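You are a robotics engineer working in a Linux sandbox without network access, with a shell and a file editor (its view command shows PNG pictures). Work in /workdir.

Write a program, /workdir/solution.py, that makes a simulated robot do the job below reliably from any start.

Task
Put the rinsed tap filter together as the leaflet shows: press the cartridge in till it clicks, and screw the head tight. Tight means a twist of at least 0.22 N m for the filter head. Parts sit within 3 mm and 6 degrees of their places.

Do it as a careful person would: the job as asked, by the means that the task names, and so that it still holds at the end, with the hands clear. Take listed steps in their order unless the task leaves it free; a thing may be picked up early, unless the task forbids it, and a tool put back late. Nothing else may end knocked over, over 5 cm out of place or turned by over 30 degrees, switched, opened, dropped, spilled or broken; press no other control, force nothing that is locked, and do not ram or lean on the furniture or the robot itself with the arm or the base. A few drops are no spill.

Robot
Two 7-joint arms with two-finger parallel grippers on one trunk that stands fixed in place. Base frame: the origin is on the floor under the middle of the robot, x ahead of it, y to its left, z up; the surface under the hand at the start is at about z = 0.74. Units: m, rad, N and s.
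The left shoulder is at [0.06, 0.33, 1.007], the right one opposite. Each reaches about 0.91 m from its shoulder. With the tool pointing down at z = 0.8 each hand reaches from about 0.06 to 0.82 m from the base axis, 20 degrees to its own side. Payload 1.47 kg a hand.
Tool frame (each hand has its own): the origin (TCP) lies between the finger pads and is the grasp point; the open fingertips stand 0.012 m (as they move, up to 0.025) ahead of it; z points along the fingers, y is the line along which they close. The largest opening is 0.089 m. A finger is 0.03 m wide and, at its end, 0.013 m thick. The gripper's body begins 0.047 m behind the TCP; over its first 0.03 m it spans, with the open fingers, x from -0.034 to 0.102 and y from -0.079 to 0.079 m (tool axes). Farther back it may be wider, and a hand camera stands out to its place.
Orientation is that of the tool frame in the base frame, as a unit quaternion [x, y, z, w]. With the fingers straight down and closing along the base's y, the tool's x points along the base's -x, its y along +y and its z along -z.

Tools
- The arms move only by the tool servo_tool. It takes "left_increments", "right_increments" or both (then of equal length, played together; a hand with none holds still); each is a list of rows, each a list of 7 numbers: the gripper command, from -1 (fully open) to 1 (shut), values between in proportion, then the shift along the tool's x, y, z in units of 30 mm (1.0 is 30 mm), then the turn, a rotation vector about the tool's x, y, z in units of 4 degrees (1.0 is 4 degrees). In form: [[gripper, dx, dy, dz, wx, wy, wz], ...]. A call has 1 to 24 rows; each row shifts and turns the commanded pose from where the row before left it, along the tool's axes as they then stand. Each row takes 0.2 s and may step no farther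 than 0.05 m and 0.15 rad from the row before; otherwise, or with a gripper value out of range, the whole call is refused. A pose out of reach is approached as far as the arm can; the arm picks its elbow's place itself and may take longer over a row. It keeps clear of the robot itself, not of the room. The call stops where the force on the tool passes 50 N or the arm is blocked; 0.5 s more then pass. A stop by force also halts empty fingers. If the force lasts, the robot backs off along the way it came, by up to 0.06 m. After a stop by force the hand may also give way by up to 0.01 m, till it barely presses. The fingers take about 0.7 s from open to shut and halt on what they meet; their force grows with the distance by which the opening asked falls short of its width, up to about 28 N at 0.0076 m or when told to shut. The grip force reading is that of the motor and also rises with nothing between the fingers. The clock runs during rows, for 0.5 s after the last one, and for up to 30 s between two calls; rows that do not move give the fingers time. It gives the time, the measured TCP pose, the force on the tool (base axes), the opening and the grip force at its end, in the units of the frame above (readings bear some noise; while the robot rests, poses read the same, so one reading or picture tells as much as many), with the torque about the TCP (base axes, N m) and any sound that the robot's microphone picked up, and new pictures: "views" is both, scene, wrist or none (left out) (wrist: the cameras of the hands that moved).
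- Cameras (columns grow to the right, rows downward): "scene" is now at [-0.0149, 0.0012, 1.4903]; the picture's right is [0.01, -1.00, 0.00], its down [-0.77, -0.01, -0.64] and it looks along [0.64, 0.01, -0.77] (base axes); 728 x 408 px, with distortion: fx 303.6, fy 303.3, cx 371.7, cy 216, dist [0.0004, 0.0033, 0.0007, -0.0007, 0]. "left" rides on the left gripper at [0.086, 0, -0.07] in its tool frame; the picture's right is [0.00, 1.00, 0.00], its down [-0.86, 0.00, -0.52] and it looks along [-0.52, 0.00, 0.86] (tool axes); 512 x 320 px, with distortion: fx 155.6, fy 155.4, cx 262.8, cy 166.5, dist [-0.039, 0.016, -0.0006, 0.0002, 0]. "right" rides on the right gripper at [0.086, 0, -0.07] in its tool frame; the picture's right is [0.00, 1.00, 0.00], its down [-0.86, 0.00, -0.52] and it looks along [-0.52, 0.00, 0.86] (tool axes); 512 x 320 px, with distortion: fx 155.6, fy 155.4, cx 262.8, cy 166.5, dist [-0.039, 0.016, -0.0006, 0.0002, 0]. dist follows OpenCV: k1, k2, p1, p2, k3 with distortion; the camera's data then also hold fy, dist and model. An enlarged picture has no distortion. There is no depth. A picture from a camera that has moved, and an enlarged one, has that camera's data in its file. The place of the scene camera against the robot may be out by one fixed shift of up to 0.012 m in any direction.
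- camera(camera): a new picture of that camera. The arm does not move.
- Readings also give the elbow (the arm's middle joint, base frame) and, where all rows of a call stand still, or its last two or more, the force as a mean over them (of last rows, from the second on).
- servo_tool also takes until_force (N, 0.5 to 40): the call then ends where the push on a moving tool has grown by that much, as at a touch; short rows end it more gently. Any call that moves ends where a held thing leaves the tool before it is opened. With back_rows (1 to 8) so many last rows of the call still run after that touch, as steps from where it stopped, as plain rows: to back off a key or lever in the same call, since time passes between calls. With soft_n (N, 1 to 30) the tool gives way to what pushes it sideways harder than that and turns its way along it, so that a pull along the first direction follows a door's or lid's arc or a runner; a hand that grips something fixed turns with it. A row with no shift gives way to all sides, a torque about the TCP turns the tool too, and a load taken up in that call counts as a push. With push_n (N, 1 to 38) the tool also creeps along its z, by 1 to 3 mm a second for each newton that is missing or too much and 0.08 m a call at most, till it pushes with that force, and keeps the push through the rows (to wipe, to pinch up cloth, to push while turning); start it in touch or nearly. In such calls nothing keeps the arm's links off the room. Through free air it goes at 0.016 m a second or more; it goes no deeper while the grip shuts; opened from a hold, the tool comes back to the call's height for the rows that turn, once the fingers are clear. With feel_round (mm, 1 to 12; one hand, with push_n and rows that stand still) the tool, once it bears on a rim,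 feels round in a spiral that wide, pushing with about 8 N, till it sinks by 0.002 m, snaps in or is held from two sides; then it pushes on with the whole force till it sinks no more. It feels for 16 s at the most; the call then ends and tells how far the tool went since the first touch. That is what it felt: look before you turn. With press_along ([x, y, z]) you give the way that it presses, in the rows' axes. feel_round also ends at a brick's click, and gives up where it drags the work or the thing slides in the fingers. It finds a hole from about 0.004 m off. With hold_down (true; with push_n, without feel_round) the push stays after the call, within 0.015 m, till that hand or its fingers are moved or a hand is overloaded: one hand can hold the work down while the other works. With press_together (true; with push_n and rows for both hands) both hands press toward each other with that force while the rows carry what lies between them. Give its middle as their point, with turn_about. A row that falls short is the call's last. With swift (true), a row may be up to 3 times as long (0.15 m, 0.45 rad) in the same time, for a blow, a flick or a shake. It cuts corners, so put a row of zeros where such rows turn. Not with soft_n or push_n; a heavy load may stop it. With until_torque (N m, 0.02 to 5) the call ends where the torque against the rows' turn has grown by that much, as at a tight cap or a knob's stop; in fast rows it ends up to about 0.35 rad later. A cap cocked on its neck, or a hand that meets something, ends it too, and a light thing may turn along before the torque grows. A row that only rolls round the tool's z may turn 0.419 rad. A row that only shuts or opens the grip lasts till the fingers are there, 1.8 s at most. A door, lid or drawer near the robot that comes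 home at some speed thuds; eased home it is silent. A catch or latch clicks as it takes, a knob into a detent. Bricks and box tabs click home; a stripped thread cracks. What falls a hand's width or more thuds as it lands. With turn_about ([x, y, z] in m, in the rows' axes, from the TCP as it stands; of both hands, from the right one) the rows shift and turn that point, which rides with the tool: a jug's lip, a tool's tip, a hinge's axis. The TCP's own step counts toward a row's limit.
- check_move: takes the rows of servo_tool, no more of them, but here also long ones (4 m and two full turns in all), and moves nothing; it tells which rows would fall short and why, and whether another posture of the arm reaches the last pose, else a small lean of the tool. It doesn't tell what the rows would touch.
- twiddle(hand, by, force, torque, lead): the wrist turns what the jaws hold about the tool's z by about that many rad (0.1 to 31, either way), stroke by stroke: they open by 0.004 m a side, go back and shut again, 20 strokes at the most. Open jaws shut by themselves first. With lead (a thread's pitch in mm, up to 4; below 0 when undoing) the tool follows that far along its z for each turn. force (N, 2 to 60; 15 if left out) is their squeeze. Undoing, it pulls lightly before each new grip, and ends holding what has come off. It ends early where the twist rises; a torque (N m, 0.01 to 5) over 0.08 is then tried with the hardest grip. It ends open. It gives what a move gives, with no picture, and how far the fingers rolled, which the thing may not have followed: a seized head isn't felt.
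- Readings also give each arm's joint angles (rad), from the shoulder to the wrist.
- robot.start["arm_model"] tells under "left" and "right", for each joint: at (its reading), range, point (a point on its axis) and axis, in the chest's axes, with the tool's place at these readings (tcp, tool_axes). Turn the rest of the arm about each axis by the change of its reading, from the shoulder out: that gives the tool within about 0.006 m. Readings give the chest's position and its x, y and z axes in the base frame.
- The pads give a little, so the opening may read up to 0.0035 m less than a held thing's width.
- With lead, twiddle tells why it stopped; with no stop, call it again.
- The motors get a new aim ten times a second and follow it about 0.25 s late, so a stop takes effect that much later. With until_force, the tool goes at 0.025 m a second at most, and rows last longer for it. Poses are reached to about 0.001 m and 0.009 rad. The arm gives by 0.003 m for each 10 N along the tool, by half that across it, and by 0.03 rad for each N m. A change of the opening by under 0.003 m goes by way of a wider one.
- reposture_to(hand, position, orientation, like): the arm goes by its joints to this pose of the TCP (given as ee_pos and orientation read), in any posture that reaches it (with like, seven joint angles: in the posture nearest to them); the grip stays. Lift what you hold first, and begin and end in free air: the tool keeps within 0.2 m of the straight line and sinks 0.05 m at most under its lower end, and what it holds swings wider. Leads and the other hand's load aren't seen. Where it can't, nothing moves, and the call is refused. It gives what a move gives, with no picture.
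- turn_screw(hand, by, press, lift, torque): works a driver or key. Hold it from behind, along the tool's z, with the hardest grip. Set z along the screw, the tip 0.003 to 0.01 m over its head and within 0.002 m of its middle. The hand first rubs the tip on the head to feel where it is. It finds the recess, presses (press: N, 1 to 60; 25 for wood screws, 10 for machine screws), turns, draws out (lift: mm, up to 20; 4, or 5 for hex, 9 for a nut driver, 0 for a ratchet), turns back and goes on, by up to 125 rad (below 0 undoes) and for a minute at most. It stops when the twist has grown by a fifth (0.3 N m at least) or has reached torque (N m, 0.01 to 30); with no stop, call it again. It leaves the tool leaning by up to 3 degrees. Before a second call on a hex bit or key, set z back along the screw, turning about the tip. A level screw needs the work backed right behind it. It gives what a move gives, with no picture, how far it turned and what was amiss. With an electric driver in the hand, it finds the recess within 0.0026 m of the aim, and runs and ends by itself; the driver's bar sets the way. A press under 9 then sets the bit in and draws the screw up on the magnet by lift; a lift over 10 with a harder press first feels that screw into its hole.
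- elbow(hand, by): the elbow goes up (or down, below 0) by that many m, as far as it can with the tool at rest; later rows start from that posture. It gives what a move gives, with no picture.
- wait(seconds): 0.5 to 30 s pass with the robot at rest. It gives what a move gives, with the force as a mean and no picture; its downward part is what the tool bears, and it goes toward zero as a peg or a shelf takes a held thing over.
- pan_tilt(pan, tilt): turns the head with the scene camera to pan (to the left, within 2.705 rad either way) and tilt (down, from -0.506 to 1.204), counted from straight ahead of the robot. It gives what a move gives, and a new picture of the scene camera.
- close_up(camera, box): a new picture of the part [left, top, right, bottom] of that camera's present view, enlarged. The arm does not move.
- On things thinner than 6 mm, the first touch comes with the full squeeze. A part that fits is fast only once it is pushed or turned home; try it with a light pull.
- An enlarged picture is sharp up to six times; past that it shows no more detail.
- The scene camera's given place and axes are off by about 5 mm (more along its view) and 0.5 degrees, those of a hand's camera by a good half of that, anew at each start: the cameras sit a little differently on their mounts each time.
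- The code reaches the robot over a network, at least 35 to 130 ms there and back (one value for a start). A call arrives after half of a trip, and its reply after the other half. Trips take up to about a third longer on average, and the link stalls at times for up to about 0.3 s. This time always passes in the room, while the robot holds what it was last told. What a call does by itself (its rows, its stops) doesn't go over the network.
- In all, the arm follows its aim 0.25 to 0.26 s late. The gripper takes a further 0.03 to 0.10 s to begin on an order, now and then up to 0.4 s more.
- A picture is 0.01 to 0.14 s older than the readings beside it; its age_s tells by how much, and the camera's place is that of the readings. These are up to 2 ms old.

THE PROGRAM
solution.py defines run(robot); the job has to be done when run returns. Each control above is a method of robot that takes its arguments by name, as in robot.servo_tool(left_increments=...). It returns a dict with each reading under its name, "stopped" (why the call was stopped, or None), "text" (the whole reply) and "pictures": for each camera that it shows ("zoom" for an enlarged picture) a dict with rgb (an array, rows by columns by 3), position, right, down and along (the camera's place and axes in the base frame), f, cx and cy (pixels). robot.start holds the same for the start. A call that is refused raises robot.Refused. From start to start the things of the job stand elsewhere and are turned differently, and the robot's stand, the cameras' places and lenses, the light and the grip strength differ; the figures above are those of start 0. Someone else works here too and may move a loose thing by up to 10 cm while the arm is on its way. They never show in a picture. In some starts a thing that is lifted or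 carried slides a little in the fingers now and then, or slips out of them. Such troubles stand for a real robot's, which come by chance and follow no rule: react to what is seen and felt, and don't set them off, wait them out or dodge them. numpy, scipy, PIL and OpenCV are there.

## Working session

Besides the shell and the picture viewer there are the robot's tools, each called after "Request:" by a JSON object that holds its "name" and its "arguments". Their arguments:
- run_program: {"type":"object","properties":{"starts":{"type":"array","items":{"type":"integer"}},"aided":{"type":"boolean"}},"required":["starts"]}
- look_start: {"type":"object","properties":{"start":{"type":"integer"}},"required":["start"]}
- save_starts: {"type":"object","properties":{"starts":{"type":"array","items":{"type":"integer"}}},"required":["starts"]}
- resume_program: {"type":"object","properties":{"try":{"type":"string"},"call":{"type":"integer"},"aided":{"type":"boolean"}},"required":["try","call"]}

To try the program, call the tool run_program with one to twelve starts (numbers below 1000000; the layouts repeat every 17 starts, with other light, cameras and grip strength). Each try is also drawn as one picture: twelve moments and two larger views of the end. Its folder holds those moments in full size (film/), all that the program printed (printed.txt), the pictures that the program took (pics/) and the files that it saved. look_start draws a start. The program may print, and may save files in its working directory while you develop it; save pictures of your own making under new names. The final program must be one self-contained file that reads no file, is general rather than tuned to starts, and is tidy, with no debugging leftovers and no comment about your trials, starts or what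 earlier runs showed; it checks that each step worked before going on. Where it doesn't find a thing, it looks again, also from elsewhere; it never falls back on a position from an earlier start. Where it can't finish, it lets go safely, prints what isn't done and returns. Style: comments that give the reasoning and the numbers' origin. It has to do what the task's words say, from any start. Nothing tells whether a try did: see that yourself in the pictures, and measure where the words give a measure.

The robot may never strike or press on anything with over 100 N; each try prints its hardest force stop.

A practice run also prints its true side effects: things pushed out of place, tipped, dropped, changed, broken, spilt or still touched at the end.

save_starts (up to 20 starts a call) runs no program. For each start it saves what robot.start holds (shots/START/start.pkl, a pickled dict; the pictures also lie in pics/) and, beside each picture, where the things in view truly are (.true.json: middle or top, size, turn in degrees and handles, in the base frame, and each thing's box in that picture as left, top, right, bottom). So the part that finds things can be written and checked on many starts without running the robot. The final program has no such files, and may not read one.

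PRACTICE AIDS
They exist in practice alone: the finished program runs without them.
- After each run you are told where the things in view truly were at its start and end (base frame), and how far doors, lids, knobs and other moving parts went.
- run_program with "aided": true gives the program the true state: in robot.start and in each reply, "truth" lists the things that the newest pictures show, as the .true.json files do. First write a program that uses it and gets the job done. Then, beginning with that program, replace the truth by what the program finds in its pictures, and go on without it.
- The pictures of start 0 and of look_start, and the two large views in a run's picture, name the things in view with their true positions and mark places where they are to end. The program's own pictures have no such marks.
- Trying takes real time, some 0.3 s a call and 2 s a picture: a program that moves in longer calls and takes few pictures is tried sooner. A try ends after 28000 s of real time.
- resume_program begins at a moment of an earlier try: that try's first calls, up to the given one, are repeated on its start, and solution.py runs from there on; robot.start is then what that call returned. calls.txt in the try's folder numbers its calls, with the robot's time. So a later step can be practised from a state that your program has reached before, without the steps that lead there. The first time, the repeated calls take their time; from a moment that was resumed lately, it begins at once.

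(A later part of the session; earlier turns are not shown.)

Request:
{"name": "run_program", "arguments": {"starts": [114,115,116,117,118,120,122,123], "aided": true}}

```text
start 114: the program ran to its end; ended at 406 s after 212 calls; force stops 0; side effects: filter screen on the floor; picture: runs/038_start114/film.png
truly, at the start (base frame, m): mesh sleeve middle [0.447, 0.092, 0.759], turned -93.0 degrees; sealing ring middle [0.56, -0.08, 0.76], turned -90.0 degrees; filter cartridge middle [0.711, 0.049, 0.791], turned -140.0 degrees; filter head middle [0.574, 0.202, 0.778], turned 81.0 degrees; filter bowl middle [0.605, 0.04, 0.782], turned -90.0 degrees; steel plate middle [0.605, 0.04, 0.751], turned -90.0 degrees
truly, at the end (base frame, m): mesh sleeve middle [0.233, 0.228, 0.019], turned -110.0 degrees; sealing ring middle [0.56, -0.08, 0.76], turned -90.0 degrees; filter cartridge middle [0.605, 0.04, 0.798], turned 147.0 degrees; filter head middle [0.574, 0.202, 0.778], turned 81.0 degrees
Giving up: the sleeve is nowhere to be seen. Not fitted: sleeve, ring, head. cartridge slipped out of fin 56; sleeve slipped out of finger 174

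start 115: the program ran to its end; ended at 956 s after 456 calls; force stops 0; side effects: none; picture: runs/038_start115/film.png
truly, at the start (base frame, m): mesh sleeve middle [0.495, 0.23, 0.759], turned 178.0 degrees; sealing ring middle [0.51, -0.13, 0.76], turned -90.0 degrees; filter cartridge middle [0.642, -0.043, 0.791], turned -84.0 degrees; filter head middle [0.448, 0.039, 0.778], turned 31.0 degrees; filter bowl middle [0.555, -0.01, 0.782], turned -90.0 degrees; steel plate middle [0.555, -0.01, 0.751], turned -90.0 degrees
truly, at the end (base frame, m): mesh sleeve middle [0.555, -0.011, 0.792], turned -30.0 degrees; sealing ring middle [0.554, -0.01, 0.802], turned -100.0 degrees; filter cartridge middle [0.555, -0.011, 0.798], turned -135.0 degrees; filter head middle [0.555, -0.01, 0.832], turned 94.0 degrees
OK cartridge slipped out of fin 54; sleeve slipped out of finger 144; ring slipped out of fingers 243; head slipped out of fingers 298; head is not to be pinned dow 314 x2

start 116: the program ran to its end; ended at 596 s after 288 calls; force stops 0; side effects: none; picture: runs/038_start116/film.png
truly, at the start (base frame, m): mesh sleeve middle [0.689, 0.096, 0.786], turned -115.0 degrees; sealing ring middle [0.56, -0.13, 0.76], turned -90.0 degrees; filter cartridge middle [0.733, -0.02, 0.781], turned 160.0 degrees; filter head middle [0.675, -0.178, 0.778], turned -77.0 degrees; filter bowl middle [0.605, -0.01, 0.782], turned -90.0 degrees; steel plate middle [0.605, -0.01, 0.751], turned -90.0 degrees
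truly, at the end (base frame, m): mesh sleeve middle [0.605, -0.009, 0.792], turned -153.0 degrees; sealing ring middle [0.604, -0.01, 0.802], turned -91.0 degrees; filter cartridge middle [0.605, -0.009, 0.798], turned 168.0 degrees; filter head middle [0.605, -0.01, 0.832], turned -14.0 degrees
OK cartridge slipped out of fin 54; sleeve slipped out of finger 100; fingers missed sleeve 117; ring slipped out of fingers 179; head slipped out of fingers 229

start 117: the program ran to its end; ended at 495 s after 281 calls; force stops 0; side effects: filter head on the floor; picture: runs/038_start117/film.png
truly, at the start (base frame, m): mesh sleeve middle [0.384, -0.158, 0.759], turned -88.0 degrees; sealing ring middle [0.51, -0.23, 0.76], turned -90.0 degrees; filter cartridge middle [0.663, -0.024, 0.791], turned -60.0 degrees; filter head middle [0.558, 0.017, 0.778], turned -56.0 degrees; filter bowl middle [0.555, -0.11, 0.782], turned -90.0 degrees; steel plate middle [0.555, -0.11, 0.751], turned -90.0 degrees
truly, at the end (base frame, m): mesh sleeve middle [0.554, -0.111, 0.792], turned -152.0 degrees; sealing ring middle [0.554, -0.11, 0.802], turned -96.0 degrees; filter cartridge middle [0.554, -0.11, 0.798], turned -58.0 degrees; filter head middle [0.363, 0.163, 0.029], turned -79.0 degrees; filter bowl middle [0.554, -0.11, 0.782], turned -90.0 degrees
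Giving up: the head is nowhere to be seen. Not fitted: head. cartridge slipped out of fin 53; sleeve slipped out of finger 101; fingers missed sleeve 134; ring slipped out of fingers 185; head slipped out of fingers 245

start 118: the program ran to its end; ended at 637 s after 332 calls; force stops 0; side effects: none; picture: runs/038_start118/film.png
truly, at the start (base frame, m): mesh sleeve middle [0.571, 0.183, 0.759], turned 1.0 degrees; sealing ring middle [0.61, -0.18, 0.76], turned -90.0 degrees; filter cartridge middle [0.67, 0.007, 0.791], turned 81.0 degrees; filter head middle [0.806, -0.052, 0.768], turned 46.0 degrees; filter bowl middle [0.655, -0.06, 0.782], turned -90.0 degrees; steel plate middle [0.655, -0.06, 0.751], turned -90.0 degrees
truly, at the end (base frame, m): mesh sleeve middle [0.571, 0.183, 0.759], turned 1.0 degrees; sealing ring middle [0.61, -0.18, 0.76], turned -90.0 degrees; filter cartridge middle [0.639, 0.079, 0.791], turned 170.0 degrees; filter head middle [0.806, -0.052, 0.768], turned 46.0 degrees
Giving up: the cartridge would not go on. Not fitted: cartridge, sleeve, ring, head. cartridge slipped out of fin 53

start 120: the program ran to its end; ended at 716 s after 402 calls; force stops 0; side effects: none; picture: runs/038_start120/film.png
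truly, at the start (base frame, m): mesh sleeve middle [0.599, 0.181, 0.759], turned -179.0 degrees; sealing ring middle [0.61, -0.18, 0.76], turned -90.0 degrees; filter cartridge middle [0.519, -0.17, 0.781], turned 2.0 degrees; filter head middle [0.524, 0.041, 0.774], turned 141.0 degrees; filter bowl middle [0.655, -0.06, 0.782], turned -90.0 degrees; steel plate middle [0.655, -0.06, 0.751], turned -90.0 degrees
truly, at the end (base frame, m): mesh sleeve middle [0.656, -0.06, 0.792], turned -33.0 degrees; sealing ring middle [0.638, -0.083, 0.79], turned -44.0 degrees; filter cartridge middle [0.656, -0.06, 0.798], turned -51.0 degrees; filter head middle [0.524, 0.041, 0.774], turned 141.0 degrees
Giving up: the ring is nowhere to be seen. Not fitted: ring, head. cartridge slipped out of fin 55; sleeve slipped out of finger 152; fingers missed sleeve 279; ring slipped out of fingers 347; there is no way to take ring 358 x2

start 122: the program ran to its end; ended at 592 s after 286 calls; force stops 0; side effects: none; picture: runs/038_start122/film.png
truly, at the start (base frame, m): mesh sleeve middle [0.462, 0.182, 0.786], turned 161.0 degrees; sealing ring middle [0.51, -0.08, 0.76], turned -90.0 degrees; filter cartridge middle [0.661, 0.01, 0.791], turned 138.0 degrees; filter head middle [0.416, -0.039, 0.768], turned -60.0 degrees; filter bowl middle [0.555, 0.04, 0.782], turned -90.0 degrees; steel plate middle [0.555, 0.04, 0.751], turned -90.0 degrees
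truly, at the end (base frame, m): mesh sleeve middle [0.556, 0.039, 0.792], turned 144.0 degrees; sealing ring middle [0.556, 0.04, 0.802], turned -28.0 degrees; filter cartridge middle [0.555, 0.04, 0.798], turned 125.0 degrees; filter head middle [0.555, 0.04, 0.832], turned -107.0 degrees
OK cartridge slipped out of fin 55; sleeve slipped out of finger 96; ring slipped out of fingers 149; head slipped out of fingers 207

start 123: the program ran to its end; ended at 704 s after 400 calls; force stops 0; side effects: none; picture: runs/038_start123/film.png
truly, at the start (base frame, m): mesh sleeve middle [0.364, 0.027, 0.776], turned 29.0 degrees; sealing ring middle [0.46, -0.18, 0.76], turned -90.0 degrees; filter cartridge middle [0.578, -0.255, 0.781], turned 66.0 degrees; filter head middle [0.366, -0.205, 0.773], turned -61.0 degrees; filter bowl middle [0.505, -0.06, 0.782], turned -90.0 degrees; steel plate middle [0.505, -0.06, 0.751], turned -90.0 degrees
truly, at the end (base frame, m): mesh sleeve middle [0.505, -0.06, 0.792], turned -140.0 degrees; sealing ring middle [0.505, -0.06, 0.802], turned 50.0 degrees; filter cartridge middle [0.505, -0.06, 0.798], turned 95.0 degrees; filter head middle [0.505, -0.06, 0.832], turned -48.0 degrees
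OK cartridge slipped out of fin 54; fingers missed sleeve 100; sleeve slipped out of finger 116; sleeve caught on its way in 185 x2; ring slipped out of fingers 286; head slipped out of fingers 339
```

```bash
cd /workdir; ls; wc -l src/*; cat runs/038_start118/log.txt | head -150
```

```text
G.pkl
__pycache__
base.py
build.sh
cont.py
debug.py
dev.py
dims.py
dims2.py
drop.sh
drops.py
ed.py
mont.py
off.py
p12.py
p13.py
p14.py
p15.py
pfr.py
pics
probe1.py
probe10.py
probe11.py
probe2.py
probe3.py
probe4.py
probe5.py
probe6.py
probe7.py
probe8.py
probe9.py
resume.py
runs
shots
solution.py
src
start0
t1.py
t2.py
t3.py
t4.py
t5.py
t6.py
t7.py
util.py
  115 src/a_geometry.py
  142 src/b_shapes.py
  194 src/c_vision.py
  213 src/d_search.py
  201 src/e_arm.py
  260 src/f_plan.py
  434 src/g_job.py
 1559 total
[4 8s] bench 0.66 bowl mid[661.3 -60.8 782. ] tilt0.0 leaflet [ 925.2 -106.2] -2.0
[5 8s] spot cartridge True [0.84, 0.72, 0.41, 0.41] cartridge mid[676.    7.3 792.1] tilt2.3  ERR[6.  0.3 1.1] truetilt 0
[5 8s] spot sleeve True [0.87, 0.87, 0.88, 0.51] sleeve mid[575.8 185.2 759.2] tilt89.8  ERR[4.8 2.2 0.2] truetilt 90
[5 8s] spot ring True [0.67] ring mid[ 623.  -184.2  753.8] tilt3.6  ERR[13.  -4.2 -6.2] truetilt 0
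[5 8s] spot head True [0.94, 0.93, 0.84, 0.77] head mid[810.3 -52.7 768.7] tilt2.5  ERR[ 4.3 -0.7  0.7] truetilt 0
[18 42s]   travel drift right [-0.6  0.2  0.9 -0.  -0.7  0.2  0.4] elbow [ 309.3 -320.3 1170.8]
[20 43s] calib right bowl mid[654.2 -60.6 781.4] tilt0.0  ERR[-0.8 -0.6 -0.6] truetilt 0 [-0.8 -1.8  2.1 -5.5 -1.3  1.1] [100.9 100.  101.1]
[39 80s] calib left bowl mid[656.1 -59.6 780.9] tilt0.0  ERR[ 1.1  0.4 -1.1] truetilt 0 [ 0.5 -2.6 -3.6 -7.   2.6  0.4] [ 95.6 100.  109.8]
[43 89s] spot cartridge True [0.84] cartridge mid[669.    7.5 791.4] tilt2.2  ERR[-1.   0.5  0.4] truetilt 0
[43 89s] spot sleeve True [0.87] sleeve mid[568.8 185.4 758.5] tilt89.9  ERR[-2.2  2.4 -0.5] truetilt 90
[43 89s] spot ring True [0.67] ring mid[ 615.2 -184.1  753.6] tilt4.5  ERR[ 5.2 -4.1 -6.4] truetilt 0
[43 89s] spot head True [0.93] head mid[803.1 -52.5 768.1] tilt2.7  ERR[-2.9 -0.5  0.1] truetilt 0
[43 89s] GRASP cartridge right [668.    4.2 818.5] lean 14 q[ 0.5  0.8  0.   1.4  0.2  0.8 -0.7]
[47 103s] examine right [0.84] cartridge mid[669.1   6.7 791.1] tilt0.1  ERR[-0.9 -0.3  0.1] truetilt 0 | from bowl [15.  67.3 -5.8]
[49 108s]   feel False z821.6 miss[0.4 0.2 0.6] rot[-0.3 -0.3 -0.1] F[ 0.1  0.1 -0.1]
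[49 108s]   settle miss[0.4 0.2 0.6] rot[-0.3 -0.3 -0.1] F[ 0.1  0.1 -0.1]
[50 109s]   feel False z817.8 miss[-0.4  0.2 -0.3] rot[0.1 0.  0.1] F[-0.5  0.7  0.4]
[51 110s] took cartridge 29.6 27.9
[52 111s] DELIVER stand right [577.   37.2 817.7] lean 15 q[ 0.6  0.6  0.   1.8  0.1  0.5 -0.2]
[52 111s] DROP cartridge cartridge mid[668.3   6.4 832. ] tilt0.1 0 6
Trying again: the cartridge slipped out of the fingers.
[57 121s] spot cartridge True [0.87] cartridge mid[664.7   9.4 791.4] tilt2.2  ERR[-1.3  0.4  0.4] truetilt 0
[57 121s] spot sleeve True [0.87] sleeve mid[568.7 185.4 758.6] tilt89.9  ERR[-2.3  2.4 -0.4] truetilt 90
[57 121s] spot ring True [0.67] ring mid[ 608.4 -182.3  761.3] tilt4.4  ERR[-1.6 -2.3  1.3] truetilt 0
[57 121s] spot head True [0.94] head mid[803.  -52.6 768.1] tilt2.6  ERR[-3.  -0.6  0.1] truetilt 0
[57 121s] GRASP cartridge left [664.9  13.2 818.4] lean 15 q[ 0.4  0.8  0.   1.3  0.3  0.9 -1.1]
[61 135s] examine left [0.82] cartridge mid[666.9   9.4 789.4] tilt0.2  ERR[ 0.9  0.4 -1.6] truetilt 0 | from bowl [10.9 69.1 -6.9]
[63 139s]   feel False z819.1 miss[-0.3 -0.5 -0.2] rot[-0.4  0.   0.2] F[-0.7 -0.3  0.7]
[63 139s]   settle miss[-0.3 -0.5 -0.2] rot[-0.4  0.   0.2] F[-0.7 -0.3  0.7]
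[64 139s]   feel False z816.4 miss[-0.2  0.7 -0. ] rot[ 0.1 -0.1  0.3] F[-0.3 -0.2  1. ]
[65 141s] took cartridge 30.200000000000003 27.6
[66 142s] DELIVER stand left [636.   81.8 817.9] lean 15 q[ 0.4  0.5  0.   1.8  0.1  0.5 -0.2]
[69 146s] hold [0.91] foot [-12.1  -0.4  67. ] axis [14.6 -0.8] moved [ 1.2 -0.5 -0.3] 0.8  ERR[ 1.8  0.9 -2.2] truetilt 0 open 0.029 27.5
[70 149s]   feel True z816.1 miss[0.1 0.1 1.9] rot[-0.4  0.1  0. ] F[ 0.2 -0.2  0.2]
[74 155s] spot cartridge True [0.84] cartridge mid[637.4  80.8 791.5] tilt2.4  ERR[-1.6  1.8  0.5] truetilt 0
[74 155s] spot sleeve True [0.87] sleeve mid[568.6 185.5 758.7] tilt89.6  ERR[-2.4  2.5 -0.3] truetilt 90
[74 155s] spot ring True [0.66] ring mid[ 608.3 -182.   761.5] tilt4.6  ERR[-1.7 -2.   1.5] truetilt 0
[74 155s] spot head True [0.94] head mid[803.  -52.5 768.2] tilt2.7  ERR[-3.  -0.5  0.2] truetilt 0
[74 155s] GRASP cartridge left [638.   80.8 806.5] lean 2 q[0.4 0.7 0.  1.4 0.  1.  0.1]
[78 170s] examine left [0.91] cartridge mid[639.6  79.7 789.3] tilt0.2  ERR[ 0.6  0.7 -1.7] truetilt 0 | from bowl [-16.3 139.2  -7. ]
[80 174s]   feel False z806.4 miss[-0.4  0.3 -1. ] rot[ 0.1 -0.   0.1] F[ 0.2  0.4 -0.6]
[80 174s]   settle miss[-0.4  0.3 -1. ] rot[ 0.1 -0.   0.1] F[ 0.2  0.4 -0.6]
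[81 174s]   feel False z804.2 miss[-0.4 -0.6 -0.2] rot[-0.3  0.  -0.5] F[ 0.3  0.  -0.4]
[82 175s] took cartridge 29.2 27.3
[83 176s] DELIVER stand left [639.6  79.4 806. ] lean 0 q[ 0.4  0.7  0.   1.5  0.   0.9 -0.1]
[86 179s] hold [0.84] foot [ 0.2 -0.8 55.9] axis [0.3 0.2] moved [ 0.4  0.2 -0.7] 0.2  ERR[ 1.6  0.5 -1.1] truetilt 0 open 0.029 28.2
[87 182s]   feel True z804.4 miss[-0.6 -0.5  2.1] rot[-0.1  0.  -0.2] F[-0.5 -0.6  0.9]
[91 189s] spot cartridge True [0.86] cartridge mid[636.9  80.8 791.4] tilt2.3  ERR[-1.1  1.8  0.4] truetilt 0
[91 189s] spot sleeve True [0.87] sleeve mid[568.8 185.4 758.6] tilt89.9  ERR[-2.2  2.4 -0.4] truetilt 90
[91 189s] spot ring True [0.67] ring mid[ 608.5 -182.1  761.2] tilt4.4  ERR[-1.5 -2.1  1.2] truetilt 0
[91 189s] spot head True [0.93] head mid[803.  -52.6 768.2] tilt2.7  ERR[-3.  -0.6  0.2] truetilt 0
[91 189s] GRASP cartridge left [637.5  80.8 806.5] lean 2 q[0.4 0.7 0.  1.4 0.  1.  0.1]
[95 204s] examine left [0.92] cartridge mid[639.2  79.7 789.4] tilt0.3  ERR[ 1.2  0.7 -1.6] truetilt 0 | from bowl [-16.7 139.1  -6.9]
[97 208s]   feel False z807.1 miss[ 0.7 -0.  -0.4] rot[ 0.1 -0.1 -0. ] F[ 0.3 -0.4  0.2]
[98 209s]   settle miss[-0.1  0.1 -0.4] rot[-0.3  0.3 -0.2] F[ 0.9  0.8 -0.8]
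[99 210s]   feel False z804.5 miss[-0.1  0.3  0. ] rot[-0.2 -0.3 -0. ] F[0.2 0.6 0.2]
[100 211s] took cartridge 29.9 28.0
[101 212s] DELIVER stand left [640.   80.4 806.3] lean 0 q[ 0.4  0.7  0.   1.5  0.   0.9 -0. ]
[104 214s] hold [0.8] foot [-0.3 -0.3 55.5] axis [ 0.5 -0.3] moved [-0.  -0.8 -1.3] 0.4  ERR[ 0.9  0.3 -0.7] truetilt 1 open 0.03 28.2
[105 217s]   feel True z804.7 miss[1.  0.7 2.8] rot[ 0.  -0.   0.1] F[-0.1 -0.8  0.1]
[109 224s] spot cartridge True [0.87] cartridge mid[639.1  82.3 791.4] tilt2.1  ERR[-0.9  1.3  0.4] truetilt 0
[109 224s] spot sleeve True [0.84] sleeve mid[568.6 185.5 758.7] tilt89.7  ERR[-2.4  2.5 -0.3] truetilt 90
[109 224s] spot ring True [0.69] ring mid[ 608.5 -182.   761.1] tilt4.0  ERR[-1.5 -2.   1.1] truetilt 0
[109 224s] spot head True [0.94] head mid[803.  -52.5 768.1] tilt2.6  ERR[-3.  -0.5  0.1] truetilt 0
[109 224s] GRASP cartridge left [640.1  82.3 818.9] lean 2 q[ 0.4  0.7  0.   1.4  0.   1.  -0.1]
[113 238s] examine left [0.92] cartridge mid[641.4  81.1 789.6] tilt0.2  ERR[ 1.4  0.1 -1.4] truetilt 0 | from bowl [-14.6 140.6  -6.8]
[115 243s]   feel False z819.3 miss[-0.9  0.1 -0.8] rot[0.2 0.1 0.2] F[0.6 0.1 0.1]
[116 244s]   settle miss[-0.1  0.4  0.2] rot[0.2 0.1 0.2] F[0.1 0.1 0. ]
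[117 244s]   feel False z816.2 miss[ 1.1 -0.6 -0.9] rot[-0.3 -0.4 -0.3] F[-0.1  0.6 -0.1]
[118 245s] took cartridge 29.4 27.8
[119 247s] DELIVER stand left [641.2  79.5 817.5] lean 0 q[0.4 0.7 0.  1.5 0.  1.  0. ]
[122 249s] hold [0.9] foot [-1.4 -0.1 67.4] axis [ 0.6 -0.6] moved [ 0.5 -0.4 -0.7] 0.7  ERR[ 1.  -0.1 -1.6] truetilt 1 open 0.029 27.7
[123 252s]   feel True z816.2 miss[-0.2 -1.4  2.5] rot[-0.1 -0.2 -0.1] F[0.2 0.  0.1]
[127 259s] spot cartridge True [0.86] cartridge mid[637.2  80.2 791.4] tilt2.3  ERR[-0.8  1.2  0.4] truetilt 0
[127 259s] spot sleeve True [0.86] sleeve mid[568.7 185.4 758.6] tilt89.8  ERR[-2.3  2.4 -0.4] truetilt 90
[127 259s] spot ring True [0.67] ring mid[ 609.4 -182.2  760.5] tilt2.7  ERR[-0.6 -2.2  0.5] truetilt 0
[127 259s] spot head True [0.94] head mid[803.1 -52.6 768.2] tilt2.7  ERR[-2.9 -0.6  0.2] truetilt 0
[127 259s] GRASP cartridge left [638.3  80.2 818.9] lean 2 q[ 0.4  0.7  0.   1.4  0.   1.  -0.1]
[131 274s] examine left [0.91] cartridge mid[639.5  79.  789.2] tilt0.2  ERR[ 1.5 -0.  -1.8] truetilt 0 | from bowl [-16.5 138.5  -7.2]
[133 277s]   feel False z817.7 miss[ 0.3 -0.5 -2. ] rot[ 0.   0.2 -0.5] F[0.1 0.3 0.4]
[133 277s]   settle miss[ 0.3 -0.5 -2. ] rot[ 0.   0.2 -0.5] F[0.1 0.3 0.4]
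[134 278s]   feel False z818.2 miss[0.7 0.9 1.5] rot[ 0.1 -0.4  0.1] F[-0.5  0.3  0.2]
[135 279s] took cartridge 29.8 27.7
[136 280s] DELIVER stand left [640.8  80.9 819.4] lean 0 q[ 0.4  0.7  0.   1.5 -0.   1.  -0. ]
[139 283s] hold [0.89] foot [-0.1 -1.5 68.9] axis [0.5 0.7] moved [ 0.7 -2.3 -1.1] 1.0  ERR[ 1.1  0.6 -1. ] truetilt 1 open 0.03 28.5
[140 285s]   feel True z817.7 miss[-0.5  0.1  2.4] rot[0.2 0.2 0.1] F[ 0.   0.  -0.1]
[144 292s] spot cartridge True [0.86] cartridge mid[636.4  81.9 791.4] tilt2.3  ERR[-1.6  1.9  0.4] truetilt 0
[144 292s] spot sleeve True [0.86] sleeve mid[568.6 185.4 758.7] tilt89.7  ERR[-2.4  2.4 -0.3] truetilt 90
[144 292s] spot ring True [0.68] ring mid[ 609.4 -182.2  760.6] tilt2.9  ERR[-0.6 -2.2  0.6] truetilt 0
[144 292s] spot head True [0.94] head mid[803.1 -52.6 768.1] tilt2.6  ERR[-2.9 -0.6  0.1] truetilt 0
[144 292s] GRASP cartridge left [637.5  81.9 818.9] lean 2 q[ 0.4  0.7  0.   1.4  0.   1.  -0.1]
[148 306s] examine left [0.92] cartridge mid[638.7  80.7 789.7] tilt0.2  ERR[ 0.7  0.7 -1.3] truetilt 0 | from bowl [-17.2 140.2  -6.6]
[150 310s]   feel False z818.3 miss[ 0.5 -0.8 -1.9] rot[-0.  -0.1 -0. ] F[-0.2 -0.3 -0.4]
[151 311s]   settle miss[ 0.4  0.2 -0.5] rot[-0.  -0.1 -0. ] F[-0.1 -0.1  0.3]
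[152 312s]   feel False z817.5 miss[-0.7 -0.4  0.3] rot[-0.  -0.1 -0. ] F[-0.2  0.3 -0.2]
[153 313s] took cartridge 29.2 27.7
[154 314s] DELIVER stand left [639.1  79.7 818.2] lean 0 q[ 0.4  0.7  0.   1.5 -0.   1.  -0. ]
[157 316s] hold [0.9] foot [ 0.8 -0.8 68.6] axis [ 0.1 -0.2] moved [ 0.3 -0.3 -0.3] 0.2  ERR[ 1.4  0.2 -1.1] truetilt 0 open 0.029 27.8
[158 319s]   feel True z817.0 miss[ 0.2 -0.3  2.1] rot[-0.3 -0.   0. ] F[0.4 0.7 0.4]
[162 326s] spot cartridge True [0.85] cartridge mid[637.3  80.6 791.5] tilt2.4  ERR[-1.7  1.6  0.5] truetilt 0
[162 326s] spot sleeve True [0.87] sleeve mid[568.6 185.5 758.6] tilt89.8  ERR[-2.4  2.5 -0.4] truetilt 90
[162 326s] spot ring True [0.67] ring mid[ 609.4 -182.1  760.6] tilt3.0  ERR[-0.6 -2.1  0.6] truetilt 0
[162 326s] spot head True [0.94] head mid[803.1 -52.4 768.1] tilt2.6  ERR[-2.9 -0.4  0.1] truetilt 0
[162 326s] GRASP cartridge left [638.5  80.7 818.9] lean 2 q[ 0.4  0.7  0.   1.4  0.   1.  -0.1]
[166 339s] examine left [0.92] cartridge mid[639.5  79.5 789.6] tilt0.2  ERR[ 0.5  0.5 -1.4] truetilt 0 | from bowl [-16.5 139.   -6.8]
[168 344s]   feel False z819.7 miss[ 0.9 -0.6 -0.4] rot[-0.1 -0.   0.1] F[ 0.1 -0.6 -0.2]
[170 346s]   settle miss[-0.   0.3 -0.4] rot[-0.1 -0.   0.1] F[-0.3  0.   0.1]
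[171 346s]   feel False z817.7 miss[0.2 0.3 0.6] rot[-0.3 -0.1 -0.2] F[-0.7  0.2  0.6]
[172 348s] took cartridge 29.8 27.8
[173 349s] DELIVER stand left [640.1  80.1 819. ] lean 0 q[0.4 0.7 0.  1.5 0.  1.  0. ]
[176 351s] hold [0.88] foot [ 0.3 -0.4 69.2] axis [ 0.2 -0.8] moved [ 0.6 -1.  -0.4] 0.9  ERR[ 0.9  1.2 -1.5] truetilt 1 open 0.03 27.3
[177 354s]   feel True z817.4 miss[ 0.8 -0.2  1.8] rot[-0.2 -0.2 -0. ] F[-0.2  0.3  0.4]
[181 361s] spot cartridge True [0.85] cartridge mid[638.1  80.8 791.4] tilt2.2  ERR[-0.9  1.8  0.4] truetilt 0
[181 361s] spot sleeve True [0.87] sleeve mid[568.8 185.4 758.5] tilt89.9  ERR[-2.2  2.4 -0.5] truetilt 90
[181 361s] spot ring True [0.68] ring mid[ 609.4 -182.2  760.6] tilt3.1  ERR[-0.6 -2.2  0.6] truetilt 0
[181 361s] spot head True [0.93] head mid[803.  -52.6 768.2] tilt2.7  ERR[-3.  -0.6  0.2] truetilt 0
[181 361s] GRASP cartridge left [639.2  80.9 818.9] lean 2 q[ 0.4  0.7  0.   1.4  0.   1.  -0. ]
[185 374s] examine left [0.9] cartridge mid[640.2  79.7 789.9] tilt0.1  ERR[ 1.2  0.7 -1.1] truetilt 0 | from bowl [-15.7 139.2  -6.5]
[187 378s]   feel False z818.4 miss[ 0.6  0.1 -2. ] rot[ 0.2 -0.3 -0.4] F[ 0.1 -0.4  0. ]
[187 378s]   settle miss[ 0.6  0.1 -2. ] rot[ 0.2 -0.3 -0.4] F[ 0.1 -0.4  0. ]
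[188 379s]   feel False z818.4 miss[-0.4  0.2  1. ] rot[0.2 0.2 0.1] F[-0.4 -0.7  0. ]
[189 380s] took cartridge 29.6 28.2
[190 381s] DELIVER stand left [639.6  80.  819.3] lean 0 q[0.4 0.7 0.  1.5 0.  1.  0.1]
[193 384s] hold [0.87] foot [ 0.6 -0.7 69.6] axis [-0.3 -0.3] moved [-0.1 -0.8 -0.3] 0.3  ERR[ 0.9  0.6 -1.1] truetilt 0 open 0.03 27.7
[194 387s]   feel True z818.4 miss[ 1.3 -1.3  2.4] rot[-0.4  0.   0. ] F[-0.6 -0.2 -0.7]
[198 393s] spot cartridge True [0.86] cartridge mid[639.   79.9 791.4] tilt2.3  ERR[-1.   1.9  0.4] truetilt 0
[198 393s] spot sleeve True [0.86] sleeve mid[568.8 185.4 758.6] tilt89.8  ERR[-2.2  2.4 -0.4] truetilt 90
[198 393s] spot ring True [0.66] ring mid[ 609.  -182.2  760.8] tilt3.7  ERR[-1.  -2.2  0.8] truetilt 0
[198 393s] spot head True [0.93] head mid[803.1 -52.6 768.1] tilt2.6  ERR[-2.9 -0.6  0.1] truetilt 0
[198 393s] GRASP cartridge left [639.6  79.9 806.5] lean 2 q[0.4 0.7 0.  1.4 0.  1.  0.1]
[202 407s] examine left [0.9] cartridge mid[641.2  78.7 789.6] tilt0.3  ERR[ 1.2  0.7 -1.4] truetilt 0 | from bowl [-14.7 138.2  -6.8]
[204 411s]   feel False z806.7 miss[-0.  -1.  -0.9] rot[-0.1  0.1 -0.3] F[ 0.8  0.8 -0.3]
[205 412s]   settle miss[-0.  -0.5  0.7] rot[0.3 0.  0.3] F[-0.2  0.6 -0.5]
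[206 412s]   feel False z805.0 miss[-0.1  0.1  0.4] rot[-0.1 -0.  -0.1] F[0.4 0.2 0.8]
[207 414s] took cartridge 29.6 28.0
[208 415s] DELIVER stand left [640.   80.  806.4] lean 0 q[0.4 0.7 0.  1.5 0.  0.9 0.1]
[211 417s] hold [0.8] foot [ 0.2 -0.8 56.4] axis [0.3 0.2] moved [ 0.4 -0.6 -0.6] 0.2  ERR[ 1.   0.5 -1.1] truetilt 0 open 0.03 27.8
[212 420s]   feel True z805.1 miss[0.4 0.6 2.3] rot[ 0.1 -0.   0.1] F[-0.3  0.2 -0.3]
[216 427s] spot cartridge True [0.85] cartridge mid[637.7  82.1 791.4] tilt2.3  ERR[-1.3  2.1  0.4] truetilt 0
[216 427s] spot sleeve True [0.86] sleeve mid[568.7 185.6 758.6] tilt89.8  ERR[-2.3  2.6 -0.4] truetilt 90
[216 427s] spot ring True [0.68] ring mid[ 609.1 -182.   760.7] tilt3.2  ERR[-0.9 -2.   0.7] truetilt 0
[216 427s] spot head True [0.94] head mid[803.1 -52.4 768.2] tilt2.7  ERR[-2.9 -0.4  0.2] truetilt 0
[216 427s] GRASP cartridge left [638.8  82.1 818.9] lean 2 q[ 0.4  0.7  0.   1.4  0.   1.  -0.1]
[220 441s] examine left [0.92] cartridge mid[640.1  81.  789.4] tilt0.2  ERR[ 1.1  1.  -1.6] truetilt 0 | from bowl [-15.9 140.5  -7. ]
[222 444s]   feel False z819.2 miss[ 0.4 -1.2 -0.7] rot[ 0.  -0.1  0. ] F[ 0.4 -0.1 -0.8]
[223 445s]   settle miss[0.5 0.  0.4] rot[-0.  -0.2  0. ] F[ 0.3 -0.4  1. ]
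[224 446s]   feel False z817.2 miss[-0.5 -0.1  0.3] rot[0.  0.3 0. ] F[-0.1  0.  -0.2]
[225 447s] took cartridge 29.8 28.0
[226 448s] DELIVER stand left [639.4  79.8 818.5] lean 0 q[ 0.4  0.7  0.   1.5  0.   1.  -0.1]
[229 451s] hold [0.89] foot [ 0.7 -0.6 68.6] axis [ 0.  -0.3] moved [ 0.2 -0.3 -0.5] 0.6  ERR[ 0.5  0.9 -1.8] truetilt 1 open 0.03 28.3
```

```bash
cd /workdir; cat src/f_plan.py
```

```text
# ---------------------------------------------------------------- planning

HOVER = 0.065       # back-off before a grasp: there the hand camera's axis crosses the tool's
SPARE = 0.016       # the fingers open this much wider than the part
AMPLE = 0.015       # more room than this is no better
# Where the fingertips take a part to fit it, as a height over its foot. Cartridge and sleeve:
# just over the bowl's rim when they are home (58 mm). Ring: just clear of what it lies
# on; they feel their way on from there. Head: most of its ribbed band.
TIPS_AT = {CARTRIDGE: 61 * MM, SLEEVE: 61 * MM, RING: 0.8 * MM, HEAD: 15 * MM}
# The fingers stay this high over the bowl's foot: over the rim, the socket, the ring.
TIPS_OVER = {CARTRIDGE: 65 * MM, SLEEVE: 65 * MM, RING: 20 * MM, HEAD: 56 * MM}
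RING_SIDE = 8 * MM  # one side of the ring, between flat pads: its 4 mm and its bow
SPINS = pose_of(rot(np.radians(np.arange(0, 360, 15))[:, None] * UP))


def backed(poses, distance):
    return poses @ pose_of(origin=-distance * UP)


def handy(poses):
    """Those tool poses that point down within 62 degrees, with the fingers side by side."""
    return poses[(poses[:, 2, 2] < -0.47) & (np.abs(poses[:, 2, 1]) < 0.3)]


def grasps(body, tilt, station, bite, roll=0, aside=0):
    """Tool poses all round a body: tilted from its axis (degrees), with the fingertips 'bite' past
    the point that is 'station' over the foot and 'aside' of the axis."""
    axes = rot([0, math.pi + math.radians(tilt), 0]) @ rot(math.radians(roll) * UP)
    tips = pose_of(axes, (0, aside, station) + bite * axes[:, 2])
    width = width_of(Body(body.shape, (0, 0, 0)).moved(np.linalg.inv(tips)))
    return handy(backed(body.frame @ SPINS @ tips, fingertip(width)))


def grasp_kinds(shape, purpose):
    """The arguments of grasps() that may serve a purpose. A part that is hemmed in is shifted by
    its ends or, if it is the ring, by one side."""
    bites = np.array([10, 6, 3]) * MM
    if shape is RING:
        asides = np.array([-1, 1]) * (RING.radius - RING_SIDE / 2) if purpose == 'shift' else [0]
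        return grid([0], [TIPS_AT[RING], 2.5 * MM], [0], [0], asides)
    if purpose == 'fit':
        return grid([0], [TIPS_AT[shape]], [0])
    if purpose == 'shift':
        return grid([-90, 90], [shape.length / 2], bites, [90])
    stations = np.array((0.35, 0.45) if shape is HEAD else (0.5, 0.65)) * shape.length
    return grid(range(-165, 181, 15) if purpose == 'lay' else range(-60, 61, 15), stations, bites)


def in_hand(body, pose):
    """A part in the frame of a tool pose; if it is the same both ways, with its top toward the palm."""
    held = body.moved(np.linalg.inv(pose))
    return held.reversed() if held.shape.two_way and held.axis[2] > 0 else held


def width_of(held):
    """How wide a held part is between the fingers."""
    if abs(held.axis[1]) > 0.7:
        return held.shape.length
    return RING_SIDE if abs(held.middle[1]) > 0.015 else 2 * held.shape.radius


def placings(held, targets):
    """Tool poses that put the held part at the targets, turned any way about its axis."""
    return handy(np.concatenate([t.frame @ SPINS @ np.linalg.inv(held.frame) for t in targets]))


class Planner:
    """Chooses grasps, places and routes by the room that they leave."""

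    def __init__(self, bench, arms):
        self.bench, self.arms = bench, arms
        self.failed = []        # the grasps that have been tried in vain since the last good one

    def room(self, arm, poses, joints, opening, without=(), held=None):
        """The least distance from the hand, its load and the forearm to anything, for each pose."""
        _, fingers, rest = hand_shape(round(opening, 3))
        if held is not None:
            fingers = np.vstack([fingers, held.skin()])
        links = arm.chain.forward(joints)[1]
        balls = [links[:, 4], (links[:, 4] + links[:, 3]) / 2, backed(poses, 0.24)[:, :3, 3]]
        points = np.concatenate([carried(poses, np.vstack([fingers, rest])), np.stack(balls, axis=1)], axis=1)
        # The fingers are known best and have to go close to the table: there 1 mm counts as 10.
        counts = (len(fingers), len(rest), len(balls))
        pad, worth = np.repeat([0, 4 * MM, 0.065], counts), np.repeat([10, 1, 1], counts)
        ground, things = self.bench.obstacles(without)
        things += [Box((-0.07, -0.09, -0.35), (0.12, 0.09, 0.02), other.parking) for other in self.arms if other is not arm]
        low = np.min([points[..., 2] - self.bench.table] + [box.gap(points) for box in ground], axis=0)
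        gaps = np.minimum((low - pad) * worth, np.min([thing.gap(points) for thing in things], axis=0) - pad)
        # Stay off the robot's trunk, and off the things that stand beyond the table's ends.
        hand = points[:, :-len(balls)]
        bounds = np.minimum(hand[..., 0] - 0.14, self.bench.inset(hand)[1] + 0.13)
        return np.minimum(gaps.min(axis=1), bounds.min(axis=1))

    def rate(self, arm, poses, width, without, lift=0.04):
        """How good each pose is for taking or leaving a part, with the ways in and out; -inf if
        it is out of reach or hits something."""
        score, left = np.full(len(poses), AMPLE), np.arange(len(poses))
        wide = min(width + SPARE, WIDEST)
        for stage, opening in ((poses, width), (poses, wide), (backed(poses, HOVER), wide),
                               (backed(poses, HOVER / 2), wide), (shifted(poses, lift * UP), width)):
            if len(left):
                joints, reached = arm.chain.solve(stage[left])
                left, joints = left[reached], joints[reached]
            if len(left):
                room = self.room(arm, stage[left], joints, opening, without)
                score[left] = np.minimum(score[left], room)
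                left, joints = left[room > 2 * MM], joints[room > 2 * MM]
        rated = np.full(len(poses), -np.inf)
        if len(left):
            # Between equals: the tool upright, the wrist little turned, the elbow well bent, the hand on its own side.
            across = -poses[left, 1, 3] * np.sign(arm.chain.shoulder[1])
            rated[left] = score[left] - MM * (4 * (1 + poses[left, 2, 2]) + 0.4 * joints[:, 6] ** 2 + joints[:, 4] ** 2
                                              + 6 * ramp(-joints[:, 3], -1.3, -0.7) + 4 * ramp(across, -0.1, 0.3))
        return rated

    def best(self, arm, poses, width, without, lift=0.04, costs=0):
        rated = self.rate(arm, poses, width, without, lift) - costs
        return (rated.max(), poses[np.argmax(rated)]) if len(poses) else (-np.inf, None)

    def spots(self, shape, lying):
        """Some free, flat places for a part, from which a hand can take it further. A lying
        part points away from the bowl, so that the leaning hand has room to stand it up."""
        places = grid(np.arange(0.40, 0.73, 0.02), np.arange(-0.34, 0.35, 0.02), [0])
        disc = np.vstack([share * SPINS[:, :3, 0] for share in (0.5, 1)])
        heights = self.bench.floor(places[:, None] + disc * (0.055 if lying else shape.radius + 0.02))
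        places[:, 2] = heights[:, 0]
        free = np.min([thing.gap(places + 0.01 * UP) for thing in self.bench.obstacles([shape])[1]], axis=0)
        free = np.minimum(free, self.bench.inset(places)[0])
        away = (places - self.bench.bowl.foot) * (1, 1, 0)
        score = np.minimum(free, 0.08) - 0.15 * np.linalg.norm(away, axis=1)
        axes = unit(away + 1e-9) if lying else np.tile(UP, (len(places), 1))
        tools = np.array([pose_of(frame_of(-unit(axis + UP), HANGING[:, 0]), place + 0.08 * unit(axis + UP))
                          for place, axis in zip(places, axes)])
        reached = np.any([arm.chain.solve(tools)[1] for arm in self.arms if self.reaches_bowl(arm)], axis=0)
        score[~reached | (np.ptp(heights, axis=1) > 0) | (free < shape.radius + 0.03)] = -np.inf
        chosen = []
        while len(chosen) < 6 and np.isfinite(score.max()):
            place, axis = places[np.argmax(score)], axes[np.argmax(score)]
            chosen.append(Body(shape, place + lying * (shape.radius * UP - axis * shape.length / 2), axis))
            score[np.linalg.norm(places - place, axis=1) < 0.07] = -np.inf
        return chosen

    def reaches_bowl(self, arm):
        tool = pose_of(HANGING, self.bench.bowl.at(0.19))     # highest pose in fitting
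        return arm.chain.solve(tool[None])[1][0]

    def destination(self, arm, held, purpose, targets):
        """Score and tool pose of the best way to leave a held part for a purpose."""
        shape, width = held.shape, width_of(held)
        if purpose != 'fit':
            poses = placings(held, targets)
            way = np.linalg.norm(poses[:, :3, 3] - self.bench.parts[shape].middle, axis=1)
            return self.best(arm, poses, width, [shape], costs=0.02 * way)      # 0.1 m is worth 2 mm of room
        if angle(held.axis, -UP) > 20 or width != 2 * shape.radius:
            return -np.inf, None
        poses = placings(held, [Body(shape, arm.bowl.at(SEAT[shape]))])
        if carried(poses[0], hand_shape(round(width, 3))[1])[:, 2].min() < arm.bowl.at(TIPS_OVER[shape] - 4 * MM)[2]:
            return -np.inf, None
        return self.best(arm, poses, width, [shape, BOWL], self.bench.clear_of_filter(shape))

    def options(self, shape):
        """What can be done with a part, best first: fit it, stand it up for a grasp from above,
        lay it down so that it can be stood up, or at least shift it to where there is room."""
        yield 'fit', []
        spots = self.spots(shape, False)
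        yield 'stand', spots
        if shape is not RING:
            spots = self.spots(shape, True)
            yield 'lay', spots
        yield 'shift', spots

    def delivery(self, arm):
        """Purpose and tool pose for what the arm holds."""
        for purpose, targets in self.options(arm.held.shape):
            if purpose == 'fit' or targets:
                score, pose = self.destination(arm, arm.held, purpose, targets)
                if np.isfinite(score):
                    return purpose, pose
        return None, None

    def leaving(self, arm):
        """The last resort: a tool pose that has the held part on a free spot, whichever way it hangs."""
        shape = arm.held.shape
        lowest = max(arm.held.skin()[:, 2].max(), fingertip(arm.opening) + 1 * MM)
        poses = [shifted(SPINS @ pose_of(HANGING), spot.foot + lowest * UP) for spot in self.spots(shape, False)]
        score, pose = self.best(arm, np.reshape(poses, (-1, 4, 4)), arm.opening, [shape])
        if not np.isfinite(score):
            raise Setback(f'there is no place for the {shape.name}')
        return pose

    def is_new(self, pose):
        """Whether a grasp differs from each one that has failed by 25 mm or 25 degrees."""
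        steps = [np.linalg.inv(pose) @ failed for failed in self.failed]
        return all(np.linalg.norm(s[:3, 3]) > 0.025 or np.linalg.norm(rotvec(s[:3, :3])) > 0.44 for s in steps)

    def grasp(self, body):
        """The arm and the grasp that bring a part furthest toward the bowl."""
        shape, on_bowl = body.shape, self.bench.is_on_bowl(body)
        without = [shape, BOWL] if on_bowl else [shape]
        for purpose, targets in self.options(shape):
            choices = [(pose, tuple(kind)) for kind in grasp_kinds(shape, 'fit' if on_bowl else purpose)
                       for end in [body, body.reversed()][:1 + shape.two_way]
                       for pose in grasps(end, *kind) if self.is_new(pose)]
            if not choices or (purpose != 'fit' and not targets):
                continue
            poses, found = np.array([pose for pose, _ in choices]), []
            for arm in self.arms:
                # A deep bite holds better. Of each kind of grasp only the best goes on.
                rated = self.rate(arm, poses, width_of(in_hand(body, poses[0])), without)
                rated += [0.7 * kind[2] - (shape is RING) * 4 * kind[1] for _, kind in choices]
                found += {choices[i][1]: (rated[i], arm, poses[i]) for i in np.argsort(rated) if np.isfinite(rated[i])}.values()
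            best = (-np.inf, None, None)
            for score, arm, pose in sorted(found, key=lambda f: -f[0]):
                if score + AMPLE - 5 * MM > best[0]:    # else no destination could make up for it
                    score += self.destination(arm, in_hand(body, pose), purpose, targets)[0]
                    best = max(best, (score, arm, pose), key=lambda b: b[0])
            if np.isfinite(best[0]):
                return best[1:]
        self.failed = []
        raise Setback(f'there is no way to take the {shape.name} where it is')

    def route(self, arm, goal):
        """Poses from where the tool is to the goal: the joints turn evenly, which keeps them within
        their range, with a hop over things if need be."""
        ends = np.array([arm.pose, goal])
        inward = unit((arm.chain.shoulder - ends[:, :3, 3]) * (1, 1, 0))
        without = [] if arm.held is None else [arm.held.shape]
        best = (-np.inf, None)
        for hop in (0, 0.03, 0.06, 0.1, 0.15):
            keys = np.array([ends[0], *shifted(ends, hop * (UP + 0.4 * inward)), ends[1]])
            joints, reached = arm.chain.solve(keys)
            if hop == 0 or reached[1:3].all():
                shares = np.abs(np.diff(joints, axis=0)) * (8, 8, 8, 8, 4, 4, 4)
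                joints = np.vstack([joints[:1]] + [np.linspace(a, b, math.ceil(n) + 1)[1:] for a, b, n
                                                   in zip(joints, joints[1:], 2 * shares.max(axis=1))])
                poses = arm.chain.forward(joints)[0]
                room = self.room(arm, poses, joints, max(arm.opening, arm.asked), without, arm.held)
                # The ends are what they are; in between there should be 30 mm.
                margin = room.min() - min(room[0], room[-1], 0.03)
                best = max(best, (margin, [*poses[1:-1], goal], room.min()), key=lambda b: b[0])
                if margin > -2 * MM:
                    break
        if best[0] < -2 * MM and best[2] < 5 * MM:
            raise Setback(f'there is no free way for the {arm.side} hand')
        return best[1]

    def viewpoint(self, arm, point, roll=0, distance=0.2, aside=0):
        """A tool pose whose camera looks at the point. With no roll the camera is on the far side
        of the hand; 'aside' leans the tool sideways. Of the possible poses, the nearest to that."""
        out = unit((point - arm.chain.shoulder) * (1, 1, 0))
        changes = grid([0, 10, 20, 30, 40], [0, -30, 30, -60, 60, -100, 100], [0, 0.04, 0.08])
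        axes = np.array([rot(np.cross(out, UP) * math.radians(lean)) @ rot(out * math.radians(aside))
                         @ frame_of(-UP, rot(UP * math.radians(roll + more)) @ out) for lean, more, _ in changes])
        target = arm.mount[:3, 3] + (distance + changes[:, 2:]) * arm.mount[:3, 2]
        poses = pose_of(axes, point - np.einsum('nij,nj->ni', axes, target))
        joints, reached = arm.chain.solve(poses)
        reached &= self.room(arm, poses, joints, WIDEST) > 0.025
        if not reached.any():
            raise Setback(f'the {arm.side} hand cannot look there')
        return poses[reached][np.argmin((np.abs(changes) @ (1, 0.3, 200))[reached])]
```

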